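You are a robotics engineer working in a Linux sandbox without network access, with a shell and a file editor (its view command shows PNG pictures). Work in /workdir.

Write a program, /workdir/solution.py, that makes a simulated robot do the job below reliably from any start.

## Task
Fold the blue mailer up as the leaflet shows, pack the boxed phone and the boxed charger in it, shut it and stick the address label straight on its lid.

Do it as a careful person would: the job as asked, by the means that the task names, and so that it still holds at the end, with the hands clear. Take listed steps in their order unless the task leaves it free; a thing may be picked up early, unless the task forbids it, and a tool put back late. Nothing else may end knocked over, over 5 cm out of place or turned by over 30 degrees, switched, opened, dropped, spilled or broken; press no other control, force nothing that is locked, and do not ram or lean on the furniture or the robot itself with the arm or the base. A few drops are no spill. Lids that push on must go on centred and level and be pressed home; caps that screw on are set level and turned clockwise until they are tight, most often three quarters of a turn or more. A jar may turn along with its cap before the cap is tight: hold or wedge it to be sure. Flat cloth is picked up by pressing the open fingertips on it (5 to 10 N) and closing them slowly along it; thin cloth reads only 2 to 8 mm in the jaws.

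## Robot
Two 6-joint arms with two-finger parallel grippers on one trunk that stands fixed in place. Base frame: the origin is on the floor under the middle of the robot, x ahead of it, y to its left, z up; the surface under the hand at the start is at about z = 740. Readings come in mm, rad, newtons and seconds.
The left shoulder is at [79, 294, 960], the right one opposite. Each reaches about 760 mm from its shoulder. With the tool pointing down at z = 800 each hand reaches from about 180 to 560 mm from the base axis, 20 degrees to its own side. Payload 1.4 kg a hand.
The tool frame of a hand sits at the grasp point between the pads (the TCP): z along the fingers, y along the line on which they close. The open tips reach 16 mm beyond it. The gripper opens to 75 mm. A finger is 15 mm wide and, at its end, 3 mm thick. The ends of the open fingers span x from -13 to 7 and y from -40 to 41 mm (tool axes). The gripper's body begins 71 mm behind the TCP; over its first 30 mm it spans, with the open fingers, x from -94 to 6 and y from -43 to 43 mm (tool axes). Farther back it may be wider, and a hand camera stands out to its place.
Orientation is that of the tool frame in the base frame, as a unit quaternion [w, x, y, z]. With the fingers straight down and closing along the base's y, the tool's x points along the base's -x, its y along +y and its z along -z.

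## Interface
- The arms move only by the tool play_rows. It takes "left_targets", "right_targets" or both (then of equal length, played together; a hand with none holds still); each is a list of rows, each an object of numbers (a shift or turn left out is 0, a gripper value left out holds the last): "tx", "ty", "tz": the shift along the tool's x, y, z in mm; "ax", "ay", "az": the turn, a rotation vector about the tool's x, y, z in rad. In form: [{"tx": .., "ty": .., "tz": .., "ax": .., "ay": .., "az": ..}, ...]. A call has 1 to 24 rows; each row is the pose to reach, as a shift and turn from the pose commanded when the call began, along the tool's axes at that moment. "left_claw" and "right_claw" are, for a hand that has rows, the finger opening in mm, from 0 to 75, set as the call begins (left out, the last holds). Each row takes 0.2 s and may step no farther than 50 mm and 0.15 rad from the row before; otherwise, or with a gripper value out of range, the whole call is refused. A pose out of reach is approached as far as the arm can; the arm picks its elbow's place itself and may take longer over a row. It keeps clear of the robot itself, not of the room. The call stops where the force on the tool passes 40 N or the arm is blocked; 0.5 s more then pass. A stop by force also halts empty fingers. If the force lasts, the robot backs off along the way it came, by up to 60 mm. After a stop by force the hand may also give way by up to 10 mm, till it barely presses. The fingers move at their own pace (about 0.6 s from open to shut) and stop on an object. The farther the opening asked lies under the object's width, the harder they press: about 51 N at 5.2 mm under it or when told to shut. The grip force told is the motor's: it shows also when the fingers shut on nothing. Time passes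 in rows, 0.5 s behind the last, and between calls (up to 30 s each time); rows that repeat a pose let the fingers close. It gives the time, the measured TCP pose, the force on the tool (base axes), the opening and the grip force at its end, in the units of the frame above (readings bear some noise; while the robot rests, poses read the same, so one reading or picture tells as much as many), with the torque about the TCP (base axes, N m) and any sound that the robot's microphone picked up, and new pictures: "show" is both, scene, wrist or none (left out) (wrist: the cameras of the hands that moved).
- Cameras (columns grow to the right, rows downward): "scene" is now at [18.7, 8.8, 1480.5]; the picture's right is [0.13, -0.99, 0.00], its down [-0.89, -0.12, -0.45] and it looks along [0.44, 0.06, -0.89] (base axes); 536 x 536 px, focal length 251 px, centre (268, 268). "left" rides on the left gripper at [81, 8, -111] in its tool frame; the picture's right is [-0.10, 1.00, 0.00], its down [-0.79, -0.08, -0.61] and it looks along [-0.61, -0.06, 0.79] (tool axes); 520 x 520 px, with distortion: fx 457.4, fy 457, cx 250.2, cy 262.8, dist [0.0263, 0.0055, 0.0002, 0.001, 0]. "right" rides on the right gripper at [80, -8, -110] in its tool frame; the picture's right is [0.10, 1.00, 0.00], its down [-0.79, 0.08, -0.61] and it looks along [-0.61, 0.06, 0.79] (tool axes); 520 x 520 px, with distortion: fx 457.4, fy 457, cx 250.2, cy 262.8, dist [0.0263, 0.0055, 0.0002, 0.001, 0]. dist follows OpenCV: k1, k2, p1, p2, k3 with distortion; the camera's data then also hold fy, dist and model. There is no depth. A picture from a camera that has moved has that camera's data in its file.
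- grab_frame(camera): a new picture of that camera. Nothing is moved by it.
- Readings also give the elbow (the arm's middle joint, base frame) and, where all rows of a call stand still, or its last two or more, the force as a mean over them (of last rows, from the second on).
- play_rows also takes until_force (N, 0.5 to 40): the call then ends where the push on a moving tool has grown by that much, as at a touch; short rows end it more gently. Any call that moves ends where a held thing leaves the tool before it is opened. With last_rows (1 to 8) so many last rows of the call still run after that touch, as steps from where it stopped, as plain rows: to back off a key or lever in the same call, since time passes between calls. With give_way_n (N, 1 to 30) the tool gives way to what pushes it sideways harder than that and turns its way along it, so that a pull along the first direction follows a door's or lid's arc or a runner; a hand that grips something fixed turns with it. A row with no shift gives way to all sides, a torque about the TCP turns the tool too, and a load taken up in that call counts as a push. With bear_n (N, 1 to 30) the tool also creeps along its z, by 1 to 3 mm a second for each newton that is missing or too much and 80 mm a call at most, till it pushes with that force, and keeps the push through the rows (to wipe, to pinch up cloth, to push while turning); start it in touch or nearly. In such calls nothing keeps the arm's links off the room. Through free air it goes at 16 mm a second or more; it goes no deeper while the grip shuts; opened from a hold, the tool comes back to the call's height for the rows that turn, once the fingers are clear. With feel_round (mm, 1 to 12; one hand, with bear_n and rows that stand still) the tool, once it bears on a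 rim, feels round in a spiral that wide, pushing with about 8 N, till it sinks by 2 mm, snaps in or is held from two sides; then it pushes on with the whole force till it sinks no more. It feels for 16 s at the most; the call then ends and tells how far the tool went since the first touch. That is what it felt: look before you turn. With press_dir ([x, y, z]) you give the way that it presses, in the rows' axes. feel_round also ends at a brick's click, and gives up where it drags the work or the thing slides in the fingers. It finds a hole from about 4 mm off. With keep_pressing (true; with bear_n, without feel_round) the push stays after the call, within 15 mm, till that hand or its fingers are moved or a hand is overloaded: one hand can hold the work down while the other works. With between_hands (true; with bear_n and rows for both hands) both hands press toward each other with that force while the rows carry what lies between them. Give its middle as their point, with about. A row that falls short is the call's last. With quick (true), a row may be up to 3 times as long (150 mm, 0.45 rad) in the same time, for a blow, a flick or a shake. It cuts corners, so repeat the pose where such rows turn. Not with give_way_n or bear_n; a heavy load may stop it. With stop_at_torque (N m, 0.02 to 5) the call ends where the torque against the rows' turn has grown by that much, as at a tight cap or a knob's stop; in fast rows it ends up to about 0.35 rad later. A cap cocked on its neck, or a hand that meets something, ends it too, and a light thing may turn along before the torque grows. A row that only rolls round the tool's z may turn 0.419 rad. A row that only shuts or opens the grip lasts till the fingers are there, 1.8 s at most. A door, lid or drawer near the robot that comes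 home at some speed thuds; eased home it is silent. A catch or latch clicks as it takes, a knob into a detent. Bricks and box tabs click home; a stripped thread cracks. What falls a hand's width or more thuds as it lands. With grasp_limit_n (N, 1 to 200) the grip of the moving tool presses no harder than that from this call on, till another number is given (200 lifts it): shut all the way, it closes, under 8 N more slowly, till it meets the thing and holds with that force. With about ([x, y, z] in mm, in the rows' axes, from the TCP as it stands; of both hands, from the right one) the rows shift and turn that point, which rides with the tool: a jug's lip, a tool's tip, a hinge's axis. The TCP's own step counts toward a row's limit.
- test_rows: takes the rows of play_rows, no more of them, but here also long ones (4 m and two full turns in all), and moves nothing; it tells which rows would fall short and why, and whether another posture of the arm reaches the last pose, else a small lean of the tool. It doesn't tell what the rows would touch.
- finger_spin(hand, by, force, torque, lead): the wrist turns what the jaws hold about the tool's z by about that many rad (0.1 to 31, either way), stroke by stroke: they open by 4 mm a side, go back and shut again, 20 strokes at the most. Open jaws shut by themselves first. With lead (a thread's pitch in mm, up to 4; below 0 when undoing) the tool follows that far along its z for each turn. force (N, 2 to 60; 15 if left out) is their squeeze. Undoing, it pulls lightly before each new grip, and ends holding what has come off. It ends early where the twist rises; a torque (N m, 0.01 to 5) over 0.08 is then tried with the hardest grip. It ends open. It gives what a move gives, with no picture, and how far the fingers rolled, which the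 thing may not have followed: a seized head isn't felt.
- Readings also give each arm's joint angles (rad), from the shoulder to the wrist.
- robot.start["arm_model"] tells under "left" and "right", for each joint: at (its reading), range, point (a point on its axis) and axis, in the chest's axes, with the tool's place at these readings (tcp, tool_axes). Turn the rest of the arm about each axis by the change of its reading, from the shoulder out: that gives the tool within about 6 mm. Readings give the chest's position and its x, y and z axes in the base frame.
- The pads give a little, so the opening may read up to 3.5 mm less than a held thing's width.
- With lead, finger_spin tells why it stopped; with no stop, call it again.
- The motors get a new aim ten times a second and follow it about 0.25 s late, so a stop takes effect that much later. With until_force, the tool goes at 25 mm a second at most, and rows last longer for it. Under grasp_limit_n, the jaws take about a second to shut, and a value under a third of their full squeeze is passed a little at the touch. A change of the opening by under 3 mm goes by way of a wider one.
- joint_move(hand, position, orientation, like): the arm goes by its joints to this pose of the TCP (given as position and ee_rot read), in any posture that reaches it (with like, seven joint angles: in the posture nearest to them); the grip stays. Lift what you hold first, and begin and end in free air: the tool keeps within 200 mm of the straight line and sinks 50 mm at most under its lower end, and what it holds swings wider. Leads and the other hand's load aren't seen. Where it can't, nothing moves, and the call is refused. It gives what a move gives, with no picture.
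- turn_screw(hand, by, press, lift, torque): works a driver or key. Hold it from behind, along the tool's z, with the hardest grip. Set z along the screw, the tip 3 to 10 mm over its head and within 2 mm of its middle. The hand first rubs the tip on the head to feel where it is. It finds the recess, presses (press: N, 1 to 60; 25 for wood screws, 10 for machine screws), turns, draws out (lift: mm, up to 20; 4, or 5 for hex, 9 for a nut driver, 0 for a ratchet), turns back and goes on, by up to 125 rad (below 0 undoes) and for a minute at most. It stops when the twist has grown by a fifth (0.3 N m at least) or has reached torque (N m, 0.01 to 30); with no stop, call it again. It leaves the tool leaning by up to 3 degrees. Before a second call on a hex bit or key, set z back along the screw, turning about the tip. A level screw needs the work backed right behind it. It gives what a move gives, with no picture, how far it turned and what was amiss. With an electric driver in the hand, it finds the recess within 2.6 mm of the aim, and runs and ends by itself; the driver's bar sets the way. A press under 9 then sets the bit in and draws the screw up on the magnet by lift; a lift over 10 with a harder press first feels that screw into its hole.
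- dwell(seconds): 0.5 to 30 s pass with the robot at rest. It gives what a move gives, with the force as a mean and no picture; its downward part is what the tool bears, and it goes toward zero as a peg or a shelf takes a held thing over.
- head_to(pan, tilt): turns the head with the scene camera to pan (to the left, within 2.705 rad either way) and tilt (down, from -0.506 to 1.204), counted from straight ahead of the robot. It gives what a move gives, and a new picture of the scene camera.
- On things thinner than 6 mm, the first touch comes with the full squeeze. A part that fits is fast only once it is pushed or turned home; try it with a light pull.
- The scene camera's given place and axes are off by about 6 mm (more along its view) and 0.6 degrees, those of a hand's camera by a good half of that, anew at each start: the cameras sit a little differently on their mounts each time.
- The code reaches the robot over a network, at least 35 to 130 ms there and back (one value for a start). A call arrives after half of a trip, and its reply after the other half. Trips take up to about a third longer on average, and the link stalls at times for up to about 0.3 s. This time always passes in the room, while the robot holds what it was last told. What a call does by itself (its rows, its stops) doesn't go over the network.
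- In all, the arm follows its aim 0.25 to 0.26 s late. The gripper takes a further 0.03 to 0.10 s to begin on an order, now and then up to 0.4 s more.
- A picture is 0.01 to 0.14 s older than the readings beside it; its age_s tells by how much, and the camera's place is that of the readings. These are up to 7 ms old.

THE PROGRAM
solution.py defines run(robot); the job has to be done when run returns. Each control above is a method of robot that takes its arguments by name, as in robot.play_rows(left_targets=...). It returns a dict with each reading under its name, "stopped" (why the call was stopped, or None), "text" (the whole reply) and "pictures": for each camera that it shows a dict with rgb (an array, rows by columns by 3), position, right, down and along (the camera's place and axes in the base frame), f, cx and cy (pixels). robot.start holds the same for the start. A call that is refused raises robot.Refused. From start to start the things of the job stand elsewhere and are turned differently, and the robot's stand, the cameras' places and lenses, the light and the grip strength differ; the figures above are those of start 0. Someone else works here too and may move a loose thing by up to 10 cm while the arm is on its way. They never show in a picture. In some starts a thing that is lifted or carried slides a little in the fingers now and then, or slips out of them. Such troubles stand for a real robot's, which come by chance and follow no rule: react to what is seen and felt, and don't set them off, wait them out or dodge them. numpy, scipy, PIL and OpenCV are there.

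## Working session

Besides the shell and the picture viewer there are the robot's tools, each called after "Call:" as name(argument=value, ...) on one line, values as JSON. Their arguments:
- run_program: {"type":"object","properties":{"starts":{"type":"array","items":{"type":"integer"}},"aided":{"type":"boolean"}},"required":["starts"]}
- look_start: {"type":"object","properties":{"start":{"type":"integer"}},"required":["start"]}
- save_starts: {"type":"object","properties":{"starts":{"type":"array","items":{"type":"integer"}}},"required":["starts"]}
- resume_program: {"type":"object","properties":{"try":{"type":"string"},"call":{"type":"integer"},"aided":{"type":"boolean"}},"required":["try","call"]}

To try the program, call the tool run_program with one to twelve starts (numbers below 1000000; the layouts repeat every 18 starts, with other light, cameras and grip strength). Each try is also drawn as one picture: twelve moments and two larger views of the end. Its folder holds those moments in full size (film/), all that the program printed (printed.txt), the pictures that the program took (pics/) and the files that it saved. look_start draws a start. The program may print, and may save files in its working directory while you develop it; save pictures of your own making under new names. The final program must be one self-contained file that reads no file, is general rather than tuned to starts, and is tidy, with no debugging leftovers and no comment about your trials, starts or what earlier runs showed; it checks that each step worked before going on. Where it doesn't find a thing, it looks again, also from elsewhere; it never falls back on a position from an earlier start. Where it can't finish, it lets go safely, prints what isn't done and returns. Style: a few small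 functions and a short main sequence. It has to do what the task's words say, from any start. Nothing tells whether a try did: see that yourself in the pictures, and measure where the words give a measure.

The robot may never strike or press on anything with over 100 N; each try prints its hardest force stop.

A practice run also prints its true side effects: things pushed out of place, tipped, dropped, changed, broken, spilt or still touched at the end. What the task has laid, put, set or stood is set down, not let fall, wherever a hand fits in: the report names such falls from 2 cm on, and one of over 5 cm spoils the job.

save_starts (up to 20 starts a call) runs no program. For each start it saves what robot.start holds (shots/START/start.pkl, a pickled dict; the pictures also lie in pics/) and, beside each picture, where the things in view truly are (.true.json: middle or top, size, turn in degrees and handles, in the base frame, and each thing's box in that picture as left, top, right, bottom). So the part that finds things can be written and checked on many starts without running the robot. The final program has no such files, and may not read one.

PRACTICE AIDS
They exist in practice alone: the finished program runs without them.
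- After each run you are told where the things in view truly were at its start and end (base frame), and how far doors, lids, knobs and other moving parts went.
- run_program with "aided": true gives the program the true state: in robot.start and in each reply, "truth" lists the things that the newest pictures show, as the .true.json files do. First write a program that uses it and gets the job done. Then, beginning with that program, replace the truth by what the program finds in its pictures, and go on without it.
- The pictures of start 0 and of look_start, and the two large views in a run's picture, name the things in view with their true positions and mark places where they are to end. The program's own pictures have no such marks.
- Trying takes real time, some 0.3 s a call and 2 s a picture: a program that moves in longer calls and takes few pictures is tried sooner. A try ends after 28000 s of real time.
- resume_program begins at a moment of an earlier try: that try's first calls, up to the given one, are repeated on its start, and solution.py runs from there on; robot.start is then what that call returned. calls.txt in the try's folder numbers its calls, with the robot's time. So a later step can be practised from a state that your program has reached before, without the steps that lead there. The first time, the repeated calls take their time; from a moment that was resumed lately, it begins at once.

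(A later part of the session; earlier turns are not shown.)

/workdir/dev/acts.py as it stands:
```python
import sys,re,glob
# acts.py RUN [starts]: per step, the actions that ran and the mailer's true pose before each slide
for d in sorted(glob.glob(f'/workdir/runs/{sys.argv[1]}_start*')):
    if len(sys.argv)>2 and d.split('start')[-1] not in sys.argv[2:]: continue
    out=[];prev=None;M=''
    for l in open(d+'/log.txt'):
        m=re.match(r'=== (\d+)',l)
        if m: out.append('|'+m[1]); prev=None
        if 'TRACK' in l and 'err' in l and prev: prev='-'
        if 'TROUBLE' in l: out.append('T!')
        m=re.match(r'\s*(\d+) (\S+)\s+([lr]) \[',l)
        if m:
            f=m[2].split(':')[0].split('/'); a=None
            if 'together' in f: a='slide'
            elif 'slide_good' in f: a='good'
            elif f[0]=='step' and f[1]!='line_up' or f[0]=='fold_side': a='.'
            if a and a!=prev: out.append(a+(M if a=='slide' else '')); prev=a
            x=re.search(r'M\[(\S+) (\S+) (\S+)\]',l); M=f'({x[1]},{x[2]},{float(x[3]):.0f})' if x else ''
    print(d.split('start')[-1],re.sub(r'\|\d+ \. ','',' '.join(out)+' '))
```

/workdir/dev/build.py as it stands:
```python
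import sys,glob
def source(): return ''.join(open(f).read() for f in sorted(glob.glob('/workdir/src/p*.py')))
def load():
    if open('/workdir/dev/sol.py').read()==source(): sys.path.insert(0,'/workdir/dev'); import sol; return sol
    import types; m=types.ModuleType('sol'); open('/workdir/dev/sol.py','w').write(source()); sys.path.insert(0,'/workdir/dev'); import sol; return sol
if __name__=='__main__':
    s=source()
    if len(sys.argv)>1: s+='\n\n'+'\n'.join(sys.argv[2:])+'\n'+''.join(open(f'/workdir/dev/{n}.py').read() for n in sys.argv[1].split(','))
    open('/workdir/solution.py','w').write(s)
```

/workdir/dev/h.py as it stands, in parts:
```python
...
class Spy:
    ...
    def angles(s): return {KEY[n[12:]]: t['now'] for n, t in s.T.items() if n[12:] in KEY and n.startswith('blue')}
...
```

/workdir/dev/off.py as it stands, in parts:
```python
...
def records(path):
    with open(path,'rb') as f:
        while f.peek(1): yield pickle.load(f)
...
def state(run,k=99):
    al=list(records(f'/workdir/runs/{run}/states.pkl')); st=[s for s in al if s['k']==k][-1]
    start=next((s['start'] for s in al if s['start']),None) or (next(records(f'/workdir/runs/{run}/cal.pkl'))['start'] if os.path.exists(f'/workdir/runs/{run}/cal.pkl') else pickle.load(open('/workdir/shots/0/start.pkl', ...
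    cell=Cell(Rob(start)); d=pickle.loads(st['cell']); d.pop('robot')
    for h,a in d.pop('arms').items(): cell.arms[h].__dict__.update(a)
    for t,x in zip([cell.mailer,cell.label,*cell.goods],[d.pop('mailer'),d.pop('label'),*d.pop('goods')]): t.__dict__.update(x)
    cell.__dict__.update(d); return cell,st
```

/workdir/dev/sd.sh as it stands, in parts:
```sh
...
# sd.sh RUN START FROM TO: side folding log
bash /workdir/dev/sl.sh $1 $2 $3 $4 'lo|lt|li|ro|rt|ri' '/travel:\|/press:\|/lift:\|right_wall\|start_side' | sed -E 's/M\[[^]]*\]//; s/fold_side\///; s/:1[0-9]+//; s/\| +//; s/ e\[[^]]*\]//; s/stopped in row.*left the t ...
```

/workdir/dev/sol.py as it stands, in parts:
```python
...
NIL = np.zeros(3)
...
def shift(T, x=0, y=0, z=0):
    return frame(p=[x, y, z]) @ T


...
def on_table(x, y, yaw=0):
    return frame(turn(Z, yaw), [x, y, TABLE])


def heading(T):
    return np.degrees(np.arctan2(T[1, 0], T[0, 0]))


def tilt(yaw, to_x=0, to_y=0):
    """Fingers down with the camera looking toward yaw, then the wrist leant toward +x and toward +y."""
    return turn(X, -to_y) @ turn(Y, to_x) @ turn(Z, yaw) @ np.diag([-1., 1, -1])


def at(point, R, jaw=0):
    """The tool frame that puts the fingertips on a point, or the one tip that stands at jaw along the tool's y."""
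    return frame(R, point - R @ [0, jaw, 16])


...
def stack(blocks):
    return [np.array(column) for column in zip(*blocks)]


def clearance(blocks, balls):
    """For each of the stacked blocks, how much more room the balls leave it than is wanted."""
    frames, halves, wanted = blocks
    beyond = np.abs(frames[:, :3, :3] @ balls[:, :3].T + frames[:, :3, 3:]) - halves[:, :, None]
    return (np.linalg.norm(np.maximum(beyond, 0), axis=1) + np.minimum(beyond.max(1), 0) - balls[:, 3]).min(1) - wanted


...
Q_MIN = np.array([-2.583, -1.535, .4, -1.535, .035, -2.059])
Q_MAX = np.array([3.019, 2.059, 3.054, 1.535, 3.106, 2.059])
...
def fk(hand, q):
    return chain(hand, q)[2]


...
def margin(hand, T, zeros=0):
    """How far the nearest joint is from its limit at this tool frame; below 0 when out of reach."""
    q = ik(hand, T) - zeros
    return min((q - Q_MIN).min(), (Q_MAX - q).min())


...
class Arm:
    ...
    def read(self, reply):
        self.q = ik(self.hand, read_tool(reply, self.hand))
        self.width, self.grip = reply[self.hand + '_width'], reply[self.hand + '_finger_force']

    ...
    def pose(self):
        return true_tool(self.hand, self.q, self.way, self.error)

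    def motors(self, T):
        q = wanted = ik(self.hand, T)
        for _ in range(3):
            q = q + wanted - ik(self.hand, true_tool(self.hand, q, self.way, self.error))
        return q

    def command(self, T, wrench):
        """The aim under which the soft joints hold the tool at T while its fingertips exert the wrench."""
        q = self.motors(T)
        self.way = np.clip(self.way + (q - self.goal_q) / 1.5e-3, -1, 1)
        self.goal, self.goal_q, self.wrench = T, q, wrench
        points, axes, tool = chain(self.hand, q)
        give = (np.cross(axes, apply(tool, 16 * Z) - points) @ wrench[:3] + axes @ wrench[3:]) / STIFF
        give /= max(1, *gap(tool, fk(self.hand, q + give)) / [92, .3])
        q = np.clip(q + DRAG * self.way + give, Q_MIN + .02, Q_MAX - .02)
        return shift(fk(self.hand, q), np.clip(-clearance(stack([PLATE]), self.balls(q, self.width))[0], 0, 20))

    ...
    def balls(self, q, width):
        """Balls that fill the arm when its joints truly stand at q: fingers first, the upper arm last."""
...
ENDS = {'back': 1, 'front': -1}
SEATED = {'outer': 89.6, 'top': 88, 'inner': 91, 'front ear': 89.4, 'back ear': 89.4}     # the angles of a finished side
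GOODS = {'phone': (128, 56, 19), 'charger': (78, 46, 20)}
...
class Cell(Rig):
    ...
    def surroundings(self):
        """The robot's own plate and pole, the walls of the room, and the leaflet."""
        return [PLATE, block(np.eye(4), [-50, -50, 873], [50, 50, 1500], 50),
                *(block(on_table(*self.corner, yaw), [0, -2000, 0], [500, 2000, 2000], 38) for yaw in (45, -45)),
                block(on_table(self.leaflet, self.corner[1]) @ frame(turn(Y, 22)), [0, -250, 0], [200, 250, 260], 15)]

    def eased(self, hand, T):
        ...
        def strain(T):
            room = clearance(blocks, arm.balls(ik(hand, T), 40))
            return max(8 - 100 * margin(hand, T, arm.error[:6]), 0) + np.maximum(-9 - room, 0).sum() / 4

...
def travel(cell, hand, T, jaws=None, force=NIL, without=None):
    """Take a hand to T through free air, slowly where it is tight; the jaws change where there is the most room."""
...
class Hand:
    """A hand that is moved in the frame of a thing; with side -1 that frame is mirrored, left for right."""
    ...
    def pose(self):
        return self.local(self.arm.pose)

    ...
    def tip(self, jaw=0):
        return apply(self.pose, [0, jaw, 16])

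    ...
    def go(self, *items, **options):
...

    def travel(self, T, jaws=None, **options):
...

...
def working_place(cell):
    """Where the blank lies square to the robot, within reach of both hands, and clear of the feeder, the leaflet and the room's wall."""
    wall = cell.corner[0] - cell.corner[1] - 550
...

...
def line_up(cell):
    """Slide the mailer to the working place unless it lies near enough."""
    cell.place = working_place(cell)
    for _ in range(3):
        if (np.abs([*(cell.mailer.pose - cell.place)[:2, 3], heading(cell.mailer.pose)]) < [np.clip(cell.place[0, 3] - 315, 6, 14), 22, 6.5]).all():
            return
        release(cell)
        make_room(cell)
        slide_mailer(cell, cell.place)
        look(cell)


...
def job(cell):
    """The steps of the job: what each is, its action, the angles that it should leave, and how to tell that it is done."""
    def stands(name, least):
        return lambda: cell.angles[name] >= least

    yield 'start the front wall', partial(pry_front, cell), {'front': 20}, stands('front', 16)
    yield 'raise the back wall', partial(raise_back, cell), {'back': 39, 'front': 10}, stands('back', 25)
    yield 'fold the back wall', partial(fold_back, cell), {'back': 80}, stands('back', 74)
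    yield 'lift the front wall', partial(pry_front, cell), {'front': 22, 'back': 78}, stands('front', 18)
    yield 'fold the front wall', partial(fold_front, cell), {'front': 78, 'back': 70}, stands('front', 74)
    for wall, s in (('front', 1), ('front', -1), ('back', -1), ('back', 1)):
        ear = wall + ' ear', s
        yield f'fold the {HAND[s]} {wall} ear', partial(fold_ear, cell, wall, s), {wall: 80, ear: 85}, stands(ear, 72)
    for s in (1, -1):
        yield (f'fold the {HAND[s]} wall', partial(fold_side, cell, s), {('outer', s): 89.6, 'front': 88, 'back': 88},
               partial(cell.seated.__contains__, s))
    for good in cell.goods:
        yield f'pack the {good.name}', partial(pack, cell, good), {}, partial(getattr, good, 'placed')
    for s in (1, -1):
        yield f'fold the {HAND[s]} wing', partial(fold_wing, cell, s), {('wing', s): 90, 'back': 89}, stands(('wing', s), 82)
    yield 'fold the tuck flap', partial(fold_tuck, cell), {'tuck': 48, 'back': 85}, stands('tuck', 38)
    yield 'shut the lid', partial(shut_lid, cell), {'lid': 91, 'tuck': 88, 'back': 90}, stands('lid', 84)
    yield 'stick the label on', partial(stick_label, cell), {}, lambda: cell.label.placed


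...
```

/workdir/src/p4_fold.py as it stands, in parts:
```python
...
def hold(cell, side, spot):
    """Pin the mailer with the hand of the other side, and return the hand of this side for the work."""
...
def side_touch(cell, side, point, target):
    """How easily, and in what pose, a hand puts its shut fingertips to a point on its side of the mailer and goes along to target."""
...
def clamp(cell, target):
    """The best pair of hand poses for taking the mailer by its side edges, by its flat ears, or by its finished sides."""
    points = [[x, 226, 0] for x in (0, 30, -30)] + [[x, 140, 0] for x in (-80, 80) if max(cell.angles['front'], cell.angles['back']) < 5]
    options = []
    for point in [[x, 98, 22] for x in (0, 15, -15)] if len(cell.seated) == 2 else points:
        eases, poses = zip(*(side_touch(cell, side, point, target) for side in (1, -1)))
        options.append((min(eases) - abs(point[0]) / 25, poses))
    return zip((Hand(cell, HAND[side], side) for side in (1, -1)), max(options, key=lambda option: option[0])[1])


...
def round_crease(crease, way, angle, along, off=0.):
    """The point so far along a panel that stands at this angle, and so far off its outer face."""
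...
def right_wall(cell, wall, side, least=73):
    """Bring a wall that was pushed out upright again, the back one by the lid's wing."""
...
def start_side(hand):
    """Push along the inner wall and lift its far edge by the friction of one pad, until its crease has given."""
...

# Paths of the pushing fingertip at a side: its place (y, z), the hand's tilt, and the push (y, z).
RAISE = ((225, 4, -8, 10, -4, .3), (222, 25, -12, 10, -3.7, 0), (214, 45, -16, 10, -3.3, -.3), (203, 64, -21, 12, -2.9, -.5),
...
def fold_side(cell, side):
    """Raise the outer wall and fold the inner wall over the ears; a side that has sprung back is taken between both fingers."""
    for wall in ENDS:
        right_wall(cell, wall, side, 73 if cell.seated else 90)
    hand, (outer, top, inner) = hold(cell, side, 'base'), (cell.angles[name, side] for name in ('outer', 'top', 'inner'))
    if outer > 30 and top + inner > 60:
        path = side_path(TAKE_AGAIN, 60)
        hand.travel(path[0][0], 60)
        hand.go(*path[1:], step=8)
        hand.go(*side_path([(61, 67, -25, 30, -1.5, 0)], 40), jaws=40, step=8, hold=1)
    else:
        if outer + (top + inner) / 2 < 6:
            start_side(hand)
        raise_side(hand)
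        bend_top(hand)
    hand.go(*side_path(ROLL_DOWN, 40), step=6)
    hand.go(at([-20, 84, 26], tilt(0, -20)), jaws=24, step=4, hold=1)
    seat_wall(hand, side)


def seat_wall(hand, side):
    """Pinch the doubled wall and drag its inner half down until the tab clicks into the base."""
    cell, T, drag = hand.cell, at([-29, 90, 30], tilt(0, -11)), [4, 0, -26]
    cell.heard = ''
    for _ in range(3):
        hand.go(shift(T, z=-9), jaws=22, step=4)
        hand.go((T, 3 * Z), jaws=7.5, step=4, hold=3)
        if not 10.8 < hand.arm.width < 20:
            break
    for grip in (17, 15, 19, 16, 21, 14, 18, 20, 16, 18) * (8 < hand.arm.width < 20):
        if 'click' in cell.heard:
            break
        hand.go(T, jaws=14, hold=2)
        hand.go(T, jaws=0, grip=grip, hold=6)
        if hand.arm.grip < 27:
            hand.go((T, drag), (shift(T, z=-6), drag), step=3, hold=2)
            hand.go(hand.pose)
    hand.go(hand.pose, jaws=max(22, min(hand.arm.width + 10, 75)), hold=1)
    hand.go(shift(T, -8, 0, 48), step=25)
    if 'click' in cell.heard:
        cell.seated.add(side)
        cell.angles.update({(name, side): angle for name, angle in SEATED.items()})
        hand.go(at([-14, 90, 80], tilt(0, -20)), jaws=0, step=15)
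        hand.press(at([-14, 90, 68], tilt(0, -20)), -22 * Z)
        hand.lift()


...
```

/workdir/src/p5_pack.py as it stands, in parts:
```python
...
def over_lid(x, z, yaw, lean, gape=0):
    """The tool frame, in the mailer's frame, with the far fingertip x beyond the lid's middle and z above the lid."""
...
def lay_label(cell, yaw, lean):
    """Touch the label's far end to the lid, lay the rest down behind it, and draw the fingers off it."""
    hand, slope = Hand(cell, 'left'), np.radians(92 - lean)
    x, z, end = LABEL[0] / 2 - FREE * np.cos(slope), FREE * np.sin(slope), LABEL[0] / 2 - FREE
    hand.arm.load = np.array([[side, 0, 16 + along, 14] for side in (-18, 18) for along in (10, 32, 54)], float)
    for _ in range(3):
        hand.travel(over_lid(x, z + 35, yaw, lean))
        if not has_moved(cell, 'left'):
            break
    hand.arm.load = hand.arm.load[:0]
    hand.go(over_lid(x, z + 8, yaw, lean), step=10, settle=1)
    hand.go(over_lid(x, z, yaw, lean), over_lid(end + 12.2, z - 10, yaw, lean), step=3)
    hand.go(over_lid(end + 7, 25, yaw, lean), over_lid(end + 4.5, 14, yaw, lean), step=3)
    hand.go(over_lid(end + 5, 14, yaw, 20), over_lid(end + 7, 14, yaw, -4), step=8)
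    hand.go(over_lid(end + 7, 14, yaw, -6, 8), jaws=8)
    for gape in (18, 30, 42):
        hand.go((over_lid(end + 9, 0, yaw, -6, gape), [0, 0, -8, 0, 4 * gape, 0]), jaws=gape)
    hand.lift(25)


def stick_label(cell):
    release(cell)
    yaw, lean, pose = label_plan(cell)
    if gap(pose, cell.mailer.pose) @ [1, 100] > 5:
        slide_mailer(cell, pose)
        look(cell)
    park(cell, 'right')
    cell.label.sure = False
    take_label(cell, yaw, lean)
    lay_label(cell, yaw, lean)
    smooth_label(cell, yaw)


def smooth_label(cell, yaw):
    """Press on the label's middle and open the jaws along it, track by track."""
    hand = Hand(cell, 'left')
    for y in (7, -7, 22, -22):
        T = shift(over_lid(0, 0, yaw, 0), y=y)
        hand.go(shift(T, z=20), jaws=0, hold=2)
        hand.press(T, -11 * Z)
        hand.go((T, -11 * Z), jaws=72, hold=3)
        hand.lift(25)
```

```bash
cd /workdir; sed -n '/^def packed_pose/,/^def approach/p' src/p3_see.py; awk '$1+0>=1200 || /find|TROUBLE/' runs/095_start44/log.txt | tail -32 | grep "find\|TRACK\|TROUB" | cut -c1-120 | head -12;  awk '/=== 17/{f=1} f' runs/095_start47/log.txt | grep "find\|TRACK" | cut -c1-130
```

```text
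def packed_pose(box, good, yaw=90):
    """Where a good is to lie in the box: the charger goes on top of the phone."""
    return box @ frame(turn(Z, yaw), [-3, 0, 3 + GOODS['phone'][2] * (good.name == 'charger')])


def places(cell, thing):
    """Where to seek a good or the label, its final place first: a pose, and how far off and how much turned it may lie."""
    box, near, far, y = cell.mailer.pose, cell.front - 30, cell.leaflet - 25, cell.corner[1]
    if thing is cell.label:
        return ([(box @ frame(p=[0, LABEL_SPOT, LID_TOP]), 60, 40)] * int(cell.angles['lid'] > 80)
                + [(shift(on_table(near + 200, y + 370), z=FEEDER_TOP), 160, 50)])
    return [(packed_pose(box, thing), 40, 30)] * (len(cell.seated) == 2) + [(on_table((near + far) / 2, y - 330), (far - near) / 2, 90)]


def find_loose(cell, view):
    """Find the goods and the label in a view from the head, unless they are known; returns those that are still missing."""
    for thing in (*cell.goods, cell.label):
        for place in places(cell, thing):
            pose, score = (None, 0) if thing.sure else find_thing(view, thing, *place)
            if score > .55:
                offset = apply(inv(cell.mailer.pose), pose[:3, 3])
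                thing.pose, thing.sure, thing.placed = pose, True, len(cell.seated) == 2 and (np.abs(offset[:2]) < [45, 80]).all()
    if cell.label.sure and not cell.label.placed:
        cell.feeder = cell.label.pose
    return [thing.name for thing in (*cell.goods, cell.label) if not thing.sure]


def seek(cell, find):
    """Look from the head, with the arms out of the way, and if need be with the head turned, until find misses nothing."""
    pan, dip = cell.robot.start['head pan, tilt']
    fold_away(cell, -1.2)
    view = View(cell, 'scene')
    missing = find(cell, view)
    if missing:
        for aside, up in ((-.4, 0), (.4, 0), (0, .25)):
            cell.robot.head_to(pan=pan + aside, tilt=dip - up)
            missing = missing and find(cell, View(cell, 'scene'))
        cell.robot.head_to(pan=pan, tilt=dip)
    fold_away(cell, 0)
    if missing:
        raise Trouble(f"the {' and the '.join(missing)} cannot be found")
    return view


def guesses(cell, name):
    """The angles to try for a panel in doubt; the three of a side wall go together, and the lid with its flap."""
    if name[0] == 'outer':
        return [{name: outer, ('top', name[1]): top, ('inner', name[1]): inner} for outer in range(0, 91, 6)
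                for top, inner in ((0, 0), (0, 20), (0, 40), (20, 45), (40, 55), (45, 75))]
    if name == 'lid':
        return [{name: lid, 'tuck': tuck} for lid in range(0, 93, 7) for tuck in (30, 50, 70, 88, 105)]
    return [{name: angle} for angle in (range(82, 93, 3) if cell.seated and name in ENDS else range(-15, 125, 5))]


def track(cell, views, doubt=()):
    """The mailer's pose and angles that fit the views best; the angles in doubt are sought over their whole range."""
    def refine(start, angles, reaches):
        def state(x):
            pose = start @ frame(turn(Z, x[2]), [*x[:2], 0])
            cameras = [inv(view.camera @ twist(nudge)) @ pose for view, nudge in zip(views, x[len(own):].reshape(-1, 6))]
            return pose, {name: angle + change for (name, angle), change in zip(angles.items(), x[3:])}, cameras

        def misses(x):
            _, now, cameras = state(x)
            frames = panel_frames(now)
            return np.concatenate([found.misses(T @ frames) for found, T in zip(edges, cameras)])

        own = [10, 10, 3] + [.01 if name in fixed else 10 if name in doubt else 3 if angle else .01 for name, angle in angles.items()]
        spread = np.r_[own, np.tile(CAMERA_SPREAD, len(views))]
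        x = 0 * spread
        for reach in reaches:
            _, now, cameras = state(x)
            edges = [view.edges(T, now, view.reach(reach)) for view, T in zip(views, cameras)]
            x = improve(misses, x, spread, .3, reach / 2)
        return state(x)

    def likeness(cameras, angles):
        return sum(view.edges(T, angles, view.reach(2)).support + view.cover(T, angles) for view, T in zip(views, cameras))

    def fit(start):
        pose, angles, cameras = refine(start, cell.angles, (4, 3))
        for name in angles:
            if name in doubt and name not in fixed + ['tuck'] * ('lid' in doubt):
                angles.update(max(guesses(cell, name), key=lambda guess: likeness(cameras, {**angles, **guess})))
        pose, angles, cameras = refine(pose, angles, (3, 2, 2))
        return likeness(cameras, angles) - 15 * (gap(pose, cell.mailer.pose)[0] > 8), pose, angles

    fixed = [(name, side) for name in SEATED for side in cell.seated]
    starts = [cell.mailer.pose, match_mailer(views[0], cell.angles, cell.mailer.pose, 120, range(-40, 41, 4))[0]]
    _, pose, angles = max(map(fit, starts[:1 + (gap(*starts) @ [1, 100] > 8)]), key=lambda option: option[0])
    return pose, {name: round(angle, 1) for name, angle in angles.items()}


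def stand_by(cell, hand):
    """Take a hand to where its camera sees the mailer from the side, out of the other hand's way."""
    s, target, space = SIDE[hand], cell.mailer.pose[:3, 3] + [15, 0, 45], Space(cell, hand, 75)
    options = sorted(((yaw, to_x, to_y, far) for yaw in (-95, -80, -65, -45, -20, 10) for to_x in (0, -15, -30) for to_y in (22, 10, -5)
                      for far in (420, 360, 300)), key=lambda option: np.abs(np.subtract(option, (-95, 0, 22, 420))) @ [1, 1, 2, 1])
    poses = (aim_camera(hand, target, tilt(yaw * s, to_x, to_y * s), far) for yaw, to_x, to_y, far in options)
    T = next((T for T in poses if space.ease([T]) > 8), cell.arms[hand].goal)
    if gap(T, cell.arms[hand].goal)[0] > 15 or cell.arms[hand].width < 70:
        travel(cell, hand, T, 75)


def look(cell, doubt=()):
    """Find the mailer and its angles anew, with the head's camera and those of the free hands, and whatever else has been handled."""
    free = [hand for hand in SIDE if not cell.held or hand != cell.held[0]]
    for hand in sorted(free, key=lambda hand: cell.arms[hand].goal[2, 3]):
        stand_by(cell, hand)
    cell.mailer.pose, cell.angles = track(cell, [View(cell, name) for name in ['scene', *free]], doubt)
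    if not cell.held and not all(thing.sure for thing in (*cell.goods, cell.label)):
        for hand in SIDE:
            park(cell, hand)
        seek(cell, find_loose)


def has_moved(cell, hand):
    """Whether somebody has moved the mailer while a hand was on its way; if so, its new pose is noted."""
    pose = track(cell, [View(cell, 'scene'), View(cell, hand)])[0]
    moved = gap(pose, cell.mailer.pose) @ [1, 100] > 10
    if moved:
        cell.mailer.pose = pose
    return moved


def approach(hand, T, jaws):
1231   TRACK ['s', 'l', 'r'] err [2.4 0.5 0.1] lt:88/84 li:91/96 B:95/82 Lid:77/100 rt:88/84 ri:91/96 Tk:91/78 rw:94/89 
      find scene label [543.1 584.3 815. ] -50 score 0.51
      find scene label [532.4 607.8 815. ] 2 score 0.45
      find scene label [533.4 606.8 815. ] 0 score 0.44
      find scene label [534.4 604.8 815. ] 0 score 0.44
   TROUBLE the label cannot be found
1250   TRACK ['s', 'l', 'r'] err [2.3 0.5 0.1] lt:88/84 li:91/96 B:95/82 Lid:78/100 rt:88/84 ri:91/96 Tk:91/78 rw:94/89 
      find scene label [578.4 559.8 815. ] 0 score 0.42
      find scene label [531.4 607.8 815. ] 2 score 0.44
      find scene label [534.4 604.8 815. ] 0 score 0.44
      find scene label [536.4 604.8 815. ] 0 score 0.43
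   TROUBLE the label cannot be found
1180   TRACK ['s', 'l'] err [3.7 -0.9 -0.1] ri:91/100 rt:88/80 (0.4s)
1183   TRACK ['s', 'r'] err [3.7 -1.3 -0.2] ri:91/100 rt:88/80 (0.4s)
1197   TRACK ['s', 'l', 'r'] err [2.5 -1.3 -0.0] ri:91/100 rt:88/80 rw:93/90 (0.6s)
      find left label [397.1 444.7 815. ] -15 score 0.81
1215   TRACK ['s', 'l'] err [1.6 -1.2 -0.0] ri:91/100 rt:88/80 rw:93/90 (0.5s)
1255   TRACK ['s', 'l', 'r'] err [2.6 -1.3 -0.6] ri:91/100 rt:88/79 rw:95/90 (1.2s)
      find scene label [412.1  -2.8 803.5] -21 score 0.89
```

```bash
cd /workdir; cat > /tmp/e.py <<'EOF'
import sys,re; sys.path.insert(0,'/workdir/dev'); from sub import sub
sub(1,'''    def command(self, T, wrench):''','''    def slack(self, T):
        """How far the nearest motor is from its limit when the tool truly stands at T."""
        q = self.motors(T)
        return min((q - Q_MIN).min(), (Q_MAX - q).min())

    def command(self, T, wrench):''')
sub(2,"return max(8 - 100 * margin(hand, T, arm.error[:6]), 0) +","return max(10 - 100 * arm.slack(T), 0) +")
s=open('/workdir/src/p4_fold.py').read()
a=s.index("# Paths of the pushing fingertip at a side"); b=s.index("def seat_wall")
s=s[:a]+'''# Paths of the pushing fingertip at a side: its place (y, z), the hand's lean, and the push (y, z).
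BY_EDGE = ((225, 4, -8, 10, -4, .3), (221, 25, -12, 10, -3.6, .3), (208, 45, -16, 11, -2.8, .3), (191, 62, -21, 13, -2.2, .3),
           (176, 75, -25, 16, -2, .3), (156, 90, -25, 20, -1.8, .3), (135, 102, -25, 22, -1.7, 0), (112, 109, -25, 24, -1.6, -.3),
           (95, 111, -25, 24, -1.5, -.5), (122, 102, -25, 27, -.5, 0), (140, 82, -25, 30, 0, 0))
BY_CREASE = ((178, 4, -20, 36, 0, 0), (163, 6, -20, 36, -3, .5), (160, 22, -22, 35, -3, 1.5), (152, 40, -25, 33, -2.5, 1.5))
UPRIGHT = ((141, 64, -25, 30, 0, 0), (124, 75, -25, 27, -1, .3), (108, 81, -25, 22, -1.5, .3), (93, 82.5, -25, 18, -2, 0))
TAKE_AGAIN = ((102, 110, -25, 30, 0, 0), (102, 78, -25, 30, 0, 0), (45, 77, -25, 30, -2, 0))
ROLL_DOWN = ((70, 52, -25, 12, 0, -4), (68, 42, -25, 8, 0, -3), (68, 32, -25, 5, .5, -2))


def side_path(rows, gape):
    return [(at([-16, y, z], tilt(0, to_x, to_y), -gape / 2), [0, *push]) for y, z, to_x, to_y, *push in rows]


def raise_side(hand, rows):
    """Reach under a started side and swing it up; then set the inner finger just above its top and push it upright."""
    path = side_path(rows, 0)
    hand.travel(shift(path[0][0], 0, 14, 20), 0)
    hand.go(shift(path[0][0], y=10), step=12, settle=1)
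    hand.go(path[0], step=3)
    hand.go(*path[1:], step=10)
    path = side_path(UPRIGHT, 40)
    hand.go(path[0], jaws=40, step=12, settle=1)
    hand.go(*path[1:], step=8, hold=1)


def bend_top(hand):
    """Roll the inner wall over with the inner finger, which bears so close to the top crease that this one gives."""
    def finger(angle, force):
        return at(round_crease(crease, Y, angle, 18), tilt(0, -25, 18), -20), round_crease(NIL, Y, angle, -force / 8, -force)

    crease, force, last = np.array([-16, 95.5, 64.6]), 3, 180
    for _ in range(16):
        _, y, z = hand.tip(-20) - crease
        angle = max(105, np.degrees(np.arctan2(z, y)) % 360)
        if angle > 200:
            break
        force, last = min(force + 2 * (angle < last + 6), 12), angle
        if angle < 135 and force > 5 and not 14.5 < np.hypot(y, z) < 23:
            hand.go(shift(finger(90, 0)[0], 0, 12, -1), step=8, settle=1)
            force = 5
        hand.go(finger(angle + 7, force), step=4)


def fold_side(cell, side):
    """Raise the outer wall and fold the inner wall over the ears; a side that has sprung back is taken between both fingers."""
    for wall in ENDS:
        right_wall(cell, wall, side, 73 if cell.seated else 90)
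    hand, (outer, top, inner) = hold(cell, side, 'base'), (cell.angles[name, side] for name in ('outer', 'top', 'inner'))
    if outer > 30 and top + inner > 60:
        path = side_path(TAKE_AGAIN, 60)
        hand.travel(path[0][0], 60)
        hand.go(*path[1:], step=8)
        hand.go(*side_path([(61, 67, -25, 30, -1.5, 0)], 40), jaws=40, step=8, hold=1)
    else:
        if outer + (top + inner) / 2 < 6:
            start_side(hand)
        raise_side(hand, BY_CREASE if top + inner > 35 else BY_EDGE)
        bend_top(hand)
    hand.go(*side_path(ROLL_DOWN, 40), step=6)
    hand.go(at([-20, 84, 26], tilt(0, -20)), jaws=24, step=4, hold=1)
    seat_wall(hand, side)


'''+s[b:]
open('/workdir/src/p4_fold.py','w').write(s)
sub(4,"* (8 < hand.arm.width < 20):","* (8.7 < hand.arm.width < 20 or hand.arm.grip > 8):")
sub(4,'''    points = [[x, 226, 0] for x in (0, 30, -30)] + [[x, 140, 0] for x in (-80, 80) if max(cell.angles['front'], cell.angles['back']) < 5]
    options = []
    for point in [[x, 98, 22] for x in (0, 15, -15)] if len(cell.seated) == 2 else points:
        eases, poses = zip(*(side_touch(cell, side, point, target) for side in (1, -1)))
        options.append((min(eases) - abs(point[0]) / 25, poses))
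''','''    shifts, options = (0, 15, -15) if cell.seated else (0, 30, -30), []
    for x, y in [(x, 226) for x in shifts] + [(x, 140) for x in (-80, 80) if max(cell.angles['front'], cell.angles['back']) < 5]:
        eases, poses = zip(*(side_touch(cell, side, [x, 98, 22] if side in cell.seated else [x, y, 0], target) for side in (1, -1)))
        options.append((min(eases) - abs(x) / 25, poses))
''')
sub(6,'''    """Slide the mailer to the working place unless it lies near enough."""
    cell.place = working_place(cell)
    for _ in range(3):
''','''    """Slide the mailer to the working place unless it lies near enough, or a half-folded side leaves nothing to take it by."""
    cell.place = working_place(cell)
    for _ in range(3 * all(side in cell.seated or sum(cell.angles[name, side] for name in SIDE_PARTS) < 10 for side in (1, -1))):
''')
sub(2,"SEATED = {","SIDE_PARTS = 'outer', 'top', 'inner'\nSEATED = {")
sub(4,"(cell.angles[name, side] for name in ('outer', 'top', 'inner'))","(cell.angles[name, side] for name in SIDE_PARTS)")
# label
s=open('/workdir/src/p5_pack.py').read()
a=s.index("def smooth_label")
s=s[:a]+'''def press_label(cell, yaw):
    """Press the label down all over with both fingertips, pushing the lid a little toward the front."""
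    hand, push = Hand(cell, 'left'), np.array([-2.5, 0, -13])
    for gape, y in product((12, 39, 66), (0, 20, -20)):
        T = shift(over_lid(0, 0, yaw, 0), y=y)
        hand.go(shift(T, z=16), jaws=gape, step=12, hold=1)
        hand.go(shift(T, z=-1), (T, .3 * push), (T, push), step=4, hold=2)
        hand.go(hand.pose, shift(hand.pose, z=16), step=8)
'''
open('/workdir/src/p5_pack.py','w').write(s)
sub(5,"    smooth_label(cell, yaw)","    press_label(cell, yaw)")
sub(5,"[0, 0, -8, 0, 4 * gape, 0]","[-2, 0, -8, 0, 4 * gape, 0]")
sub(3,"* int(cell.angles['lid'] > 80)","* int(cell.angles['lid'] > 70)")
sub(3,'''        return [{name: lid, 'tuck': tuck} for lid in range(0, 93, 7) for tuck in (30, 50, 70, 88, 105)]''',
'''        return ([{name: lid, 'tuck': tuck} for lid in range(0, 93, 7) for tuck in (30, 50, 70, 88, 105)]
                + [{'back': back, name: 182 - back, 'tuck': back - 3} for back in (82, 85, 88, 91)])''')
sub(6,"partial(stick_label, cell), {}, lambda","partial(stick_label, cell), {'lid': 91}, lambda")
EOF
python3 /tmp/e.py; grep -n "^def find_thing" -A32 src/p3_see.py | head -50; cd dev; python3 -c "import build; build.load()"; timeout 500 python3 dry.py 0 2>&1 | tail -12 | cut -c1-200
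```

```text
212:def find_thing(view, thing, guess, reach, turned):
213-    """The pose of a good or the label within reach of a guess, and how well it fits."""
214-    pose, _ = match_thing(view, thing, guess, reach, range(-turned, turned + 1, 10), 4)
215-    pose, _ = match_thing(view, thing, pose, 12, range(-12, 13, 3), 2)
216-    return match_thing(view, thing, pose, 4, range(-3, 4), 1 if view.name == 'scene' else .5)
217-
218-
219-def find_closely(cell, thing, hand):
220-    """Find a thing anew with a hand's camera; returns how far it lies from where it was thought to be."""
221-    pose, score = find_thing(View(cell, hand), thing, thing.pose, 130, 40)
222-    if score < .4:
223-        raise Trouble(f'the {thing.name} is not where it was')
224-    moved, thing.pose = gap(pose, thing.pose) @ [1, 60], pose
225-    return moved
226-
227-
228-def find_room(cell, view):
229-    """Measure the table's corner, its front edge and the foot of the leaflet that stands across the corner."""
230-    middle = on_table(*cell.mailer.pose[:2, 3])
231-    plan = view.plan(view.table + view.card, middle, 130, 5) > .5
232-    plan = cv2.morphologyEx(cv2.morphologyEx(np.uint8(plan), cv2.MORPH_CLOSE, np.ones((3, 3))), cv2.MORPH_OPEN, np.ones((7, 7)))
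233-    parts = cv2.connectedComponents(plan)[1]
234-    y, x = (np.array(np.nonzero(parts == parts[130, 130])) - 130) * 5 + middle[1::-1, 3:]
235-    left, right = np.percentile(x + y, 99.8), np.percentile(x - y, 99.8)
236-    cell.corner, cell.front = ((left + right) / 2, (left - right) / 2), np.percentile(x, 1)
237-    cell.leaflet = np.median([x[np.abs(y - cell.corner[1] - side) < 10].max() for side in range(-100, 101, 20)])
238-
239-
240-def packed_pose(box, good, yaw=90):
241-    """Where a good is to lie in the box: the charger goes on top of the phone."""
242-    return box @ frame(turn(Z, yaw), [-3, 0, 3 + GOODS['phone'][2] * (good.name == 'charger')])
243-
244-
start 0 [376.3  24. ] 5 -> [377.  25.] corner [976.3  49. ] front 196 leaflet 666
prepared 29 357 7s
calls 477 rows 3553 82s
   set_down:1513 r T phone:-13
   take_label:1592 l feeder:-12
   take_label:1595 l feeder:-8
```

```bash
cd /workdir/dev; cat > a.py <<'EOF'
from off import *
for s in (51,45):
    c,st=state(f'095_start{s}',0); print(s,np.array(c.corner),c.leaflet,c.front,c.mailer.pose[:2,3],c.place[:2,3])
c,st=state('095_start51',99)
for n,hand,who,gq,q,aq,way,wr,kw,F in records(f'/workdir/runs/095_start51/servo.pkl'):
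    if 95<=n<=99 or 118<=n<=121 or 136<=n<=140:
        a=c.arms[hand]; bl=stack(c.surroundings())
        print(n,hand,who,fk(hand,q)[:3,3],fk(hand,aq)[:3,3],'F',np.array(F),'room',clearance(bl,a.balls(q,60)).round(),clearance(bl,a.balls(aq,60)).round()[0],'mg %.2f'%margin(hand,fk(hand,gq)))
EOF
python3 a.py; grep "^   !" ../runs/095_start51/log.txt | cut -c1-250 | head
```

```text
51 [909.7  71.1] 597.1633567979288 192.16335679792877 [297.1  89.2] [310.4  40. ]
45 [943.4  31.9] 633.4274483436247 193.4274483436248 [318.3  36.5] [348.9 -15.4]
96 left slide_mailer/together:1045 [308.2 268.4 756.5] [314.9 246.9 759.2] F [ 2.   5.5 -1.2] room [ 29. 160. 153. 408. 192.] 32.0 mg 0.84
96 right slide_mailer/together:1045 [ 341.3 -187.3  758.6] [ 342.3 -174.7  764.4] F [ 1.7 -2.7 -1.4] room [ 53. 155. 463.  67. 171.] 54.0 mg 0.94
97 left slide_mailer/together:1045 [310.5 269.2 756.6] [321.  258.  751.3] F [-4.7  2.3  4. ] room [ 35. 160. 147. 406. 186.] 39.0 mg 0.88
97 right slide_mailer/together:1045 [ 332.4 -188.3  758.7] [ 310.2 -173.2  761.5] F [ 6.5 -3.9  1.1] room [ 36. 155. 476.  78. 186.] 23.0 mg 0.83
98 left line_up/slide_mailer:1059 [310.9 269.1 756.6] [326.6 256.7 751.4] F [-4.7  2.5  3.7] room [ 36. 160. 146. 405. 185.] 42.0 mg 0.88
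98 right line_up/slide_mailer:1059 [ 307.9 -188.9  757.9] [ 281.8 -174.9  761.6] F [ 3.4 -5.2  1.6] room [ 21. 154. 487.  87. 200.] 12.0 mg 0.83
99 left line_up/slide_mailer:1059 [310.8 269.2 756.4] [331.5 255.6 751.5] F [-5.3  3.   4.5] room [ 36. 160. 146. 405. 185.] 44.0 mg 0.88
99 right line_up/slide_mailer:1059 [ 303.7 -188.1  758.1] [ 294.9 -170.1  762.4] F [ 3.2 -5.2  2.2] room [ 19. 154. 488.  88. 202.] 17.0 mg 0.83
118 left slide_mailer/together:1045 [307.7 264.5 756. ] [307.5 253.8 757.5] F [ 2.1  3.5 -0.5] room [ 29. 164. 129. 430. 190.] 29.0 mg 0.85
118 right slide_mailer/together:1045 [ 298.7 -192.6  758.6] [ 306.8 -171.8  765.2] F [ 2.  -3.8 -0.5] room [ 10. 154. 497.  94. 211.] 16.0 mg 0.75
119 left slide_mailer/together:1045 [309.7 266.2 755.4] [318.6 259.3 751.4] F [-3.9  1.1  4.8] room [ 33. 165. 123. 429. 184.] 37.0 mg 0.86
119 right slide_mailer/together:1045 [ 302.4 -193.5  757.4] [ 325.1 -176.7  757.2] F [-6.3 -3.8  4.8] room [ 21. 155. 489.  83. 202.] 34.0 mg 0.83
120 left line_up/slide_mailer:1059 [310.  266.7 755.4] [324.5 261.9 751. ] F [-3.7 -0.4  3.9] room [ 34. 165. 122. 429. 184.] 40.0 mg 0.86
120 right line_up/slide_mailer:1059 [ 305.6 -192.6  757.4] [ 349.2 -168.5  762. ] F [-9.1 -4.5  6.4] room [ 23. 155. 487.  82. 199.] 48.0 mg 0.83
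121 left line_up/slide_mailer:1059 [310.3 267.1 755.3] [330.  264.1 750.8] F [-5.2 -0.4  4.9] room [ 34. 165. 121. 429. 184.] 43.0 mg 0.86
121 right line_up/slide_mailer:1059 [ 312.  -191.7  758. ] [ 367.5 -161.9  767.4] F [-4.4 -5.   4.5] room [ 27. 155. 484.  81. 196.] 59.0 mg 0.83
136 left pry_front/press:533 [238.7  73.4 763.3] [238.2  71.5 766.3] F [ 5.  -4.4 -2.2] room [  4.  53. 364. 320. 291.] 3.0 mg 0.97
137 left pry_front/press:534 [238.6  74.2 758.7] [226.6  74.8 734.5] F [-2.2  1.6 18.3] room [  7.  57. 360. 318. 288.] 0.0 mg 0.96
138 left step/pry_front:1094 [237.8  74.  758.8] [227.   74.8 734.1] F [-2.4  0.  19.9] room [  6.  57. 360. 318. 288.] -0.0 mg 0.96
139 left step/pry_front:1095 [243.3  72.3 767.6] [246.9  65.5 741.2] F [-2.5  1.1 16.3] room [ 29.  80. 331. 280. 263.] 33.0 mg 0.73
140 left step/pry_front:1098 [257.8  71.2 771.9] [287.1  55.8 730.9] F [-6.1  4.2 15. ] room [ 53. 102. 292. 237. 187.] 75.0 mg 0.27
   ! 95 ['stopped in row 4 (right hand): the force on the tool passed its limit at 40 N (the readings are from after the stop); the commanded pose is now the measured one']
```

View /workdir/runs/095_start51/film/11.png

```text
The path /workdir/runs/095_start51/film/11.png does not exist. Please provide a valid path.
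```

```bash
cd /workdir; cat > /tmp/e.py <<'EOF'
import sys,re; sys.path.insert(0,'/workdir/dev'); from sub import sub
sub(6,'''    """Where the blank lies square to the robot, within reach of both hands, and clear of the feeder, the leaflet and the room's wall."""''',
'''    """Where the blank lies within reach of both hands, and clear of the feeder, the leaflet and the room's wall.

    It lies square to the robot, unless that leaves a hand no room between the robot and the flat front wall.
    """''')
sub(6,'''    return on_table(x, min(left, max(x - wall, np.clip(cell.mailer.pose[1, 3], 25, 40))))''',
'''    cramped = x < 338 and cell.angles['front'] < 16 and cell.angles['back'] < 25
    return on_table(x - 3 * cramped, min(left, max(x - wall, np.clip(cell.mailer.pose[1, 3], 25, 40))), 17 * cramped)''')
sub(6,'''        if (np.abs([*(cell.mailer.pose - cell.place)[:2, 3], heading(cell.mailer.pose)]) < [np.clip(cell.place[0, 3] - 315, 6, 14), 22, 6.5]).all():''',
'''        off = *(cell.mailer.pose - cell.place)[:2, 3], heading(cell.mailer.pose) - heading(cell.place)
        if (np.abs(off) < [np.clip(cell.place[0, 3] - 310, 8, 14), 22, 6.5]).all():''')
sub(4,"R = tilt(np.interp(cell.mailer.pose[0, 3], (315, 338), (-76, -90)), lean)","R = tilt(-90, lean)")
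sub(4,"np.cos(start), 45, 3])","np.cos(start), -35 if heading(cell.mailer.pose) > 9 else 45, 3])")
EOF
python3 /tmp/e.py; cd dev; python3 -c "import build; build.load()"; timeout 500 python3 dry.py 15 2>&1 | tail -12 | cut -c1-200; cd ..; python3 dev/build.py h "TRUTH=0" "TRIES=4"
```

```text
   raise_back:1132 r plate:-9
   raise_back:1133 r plate:-9
   fold_back:1198 l T wallL:-9
   fold_back:1199 l leaflet:-9
   fold_ear:1223 l T reach:0.03 wallL:-8
   pack:1531 r T reach:0.04
   pack:1535 r plate:-8
   pack:1536 r plate:-8
   set_down:1513 r T phone:-13
   take_label:1592 l feeder:-15
   take_label:1593 l feeder:-10
   take_label:1595 l feeder:-9
```

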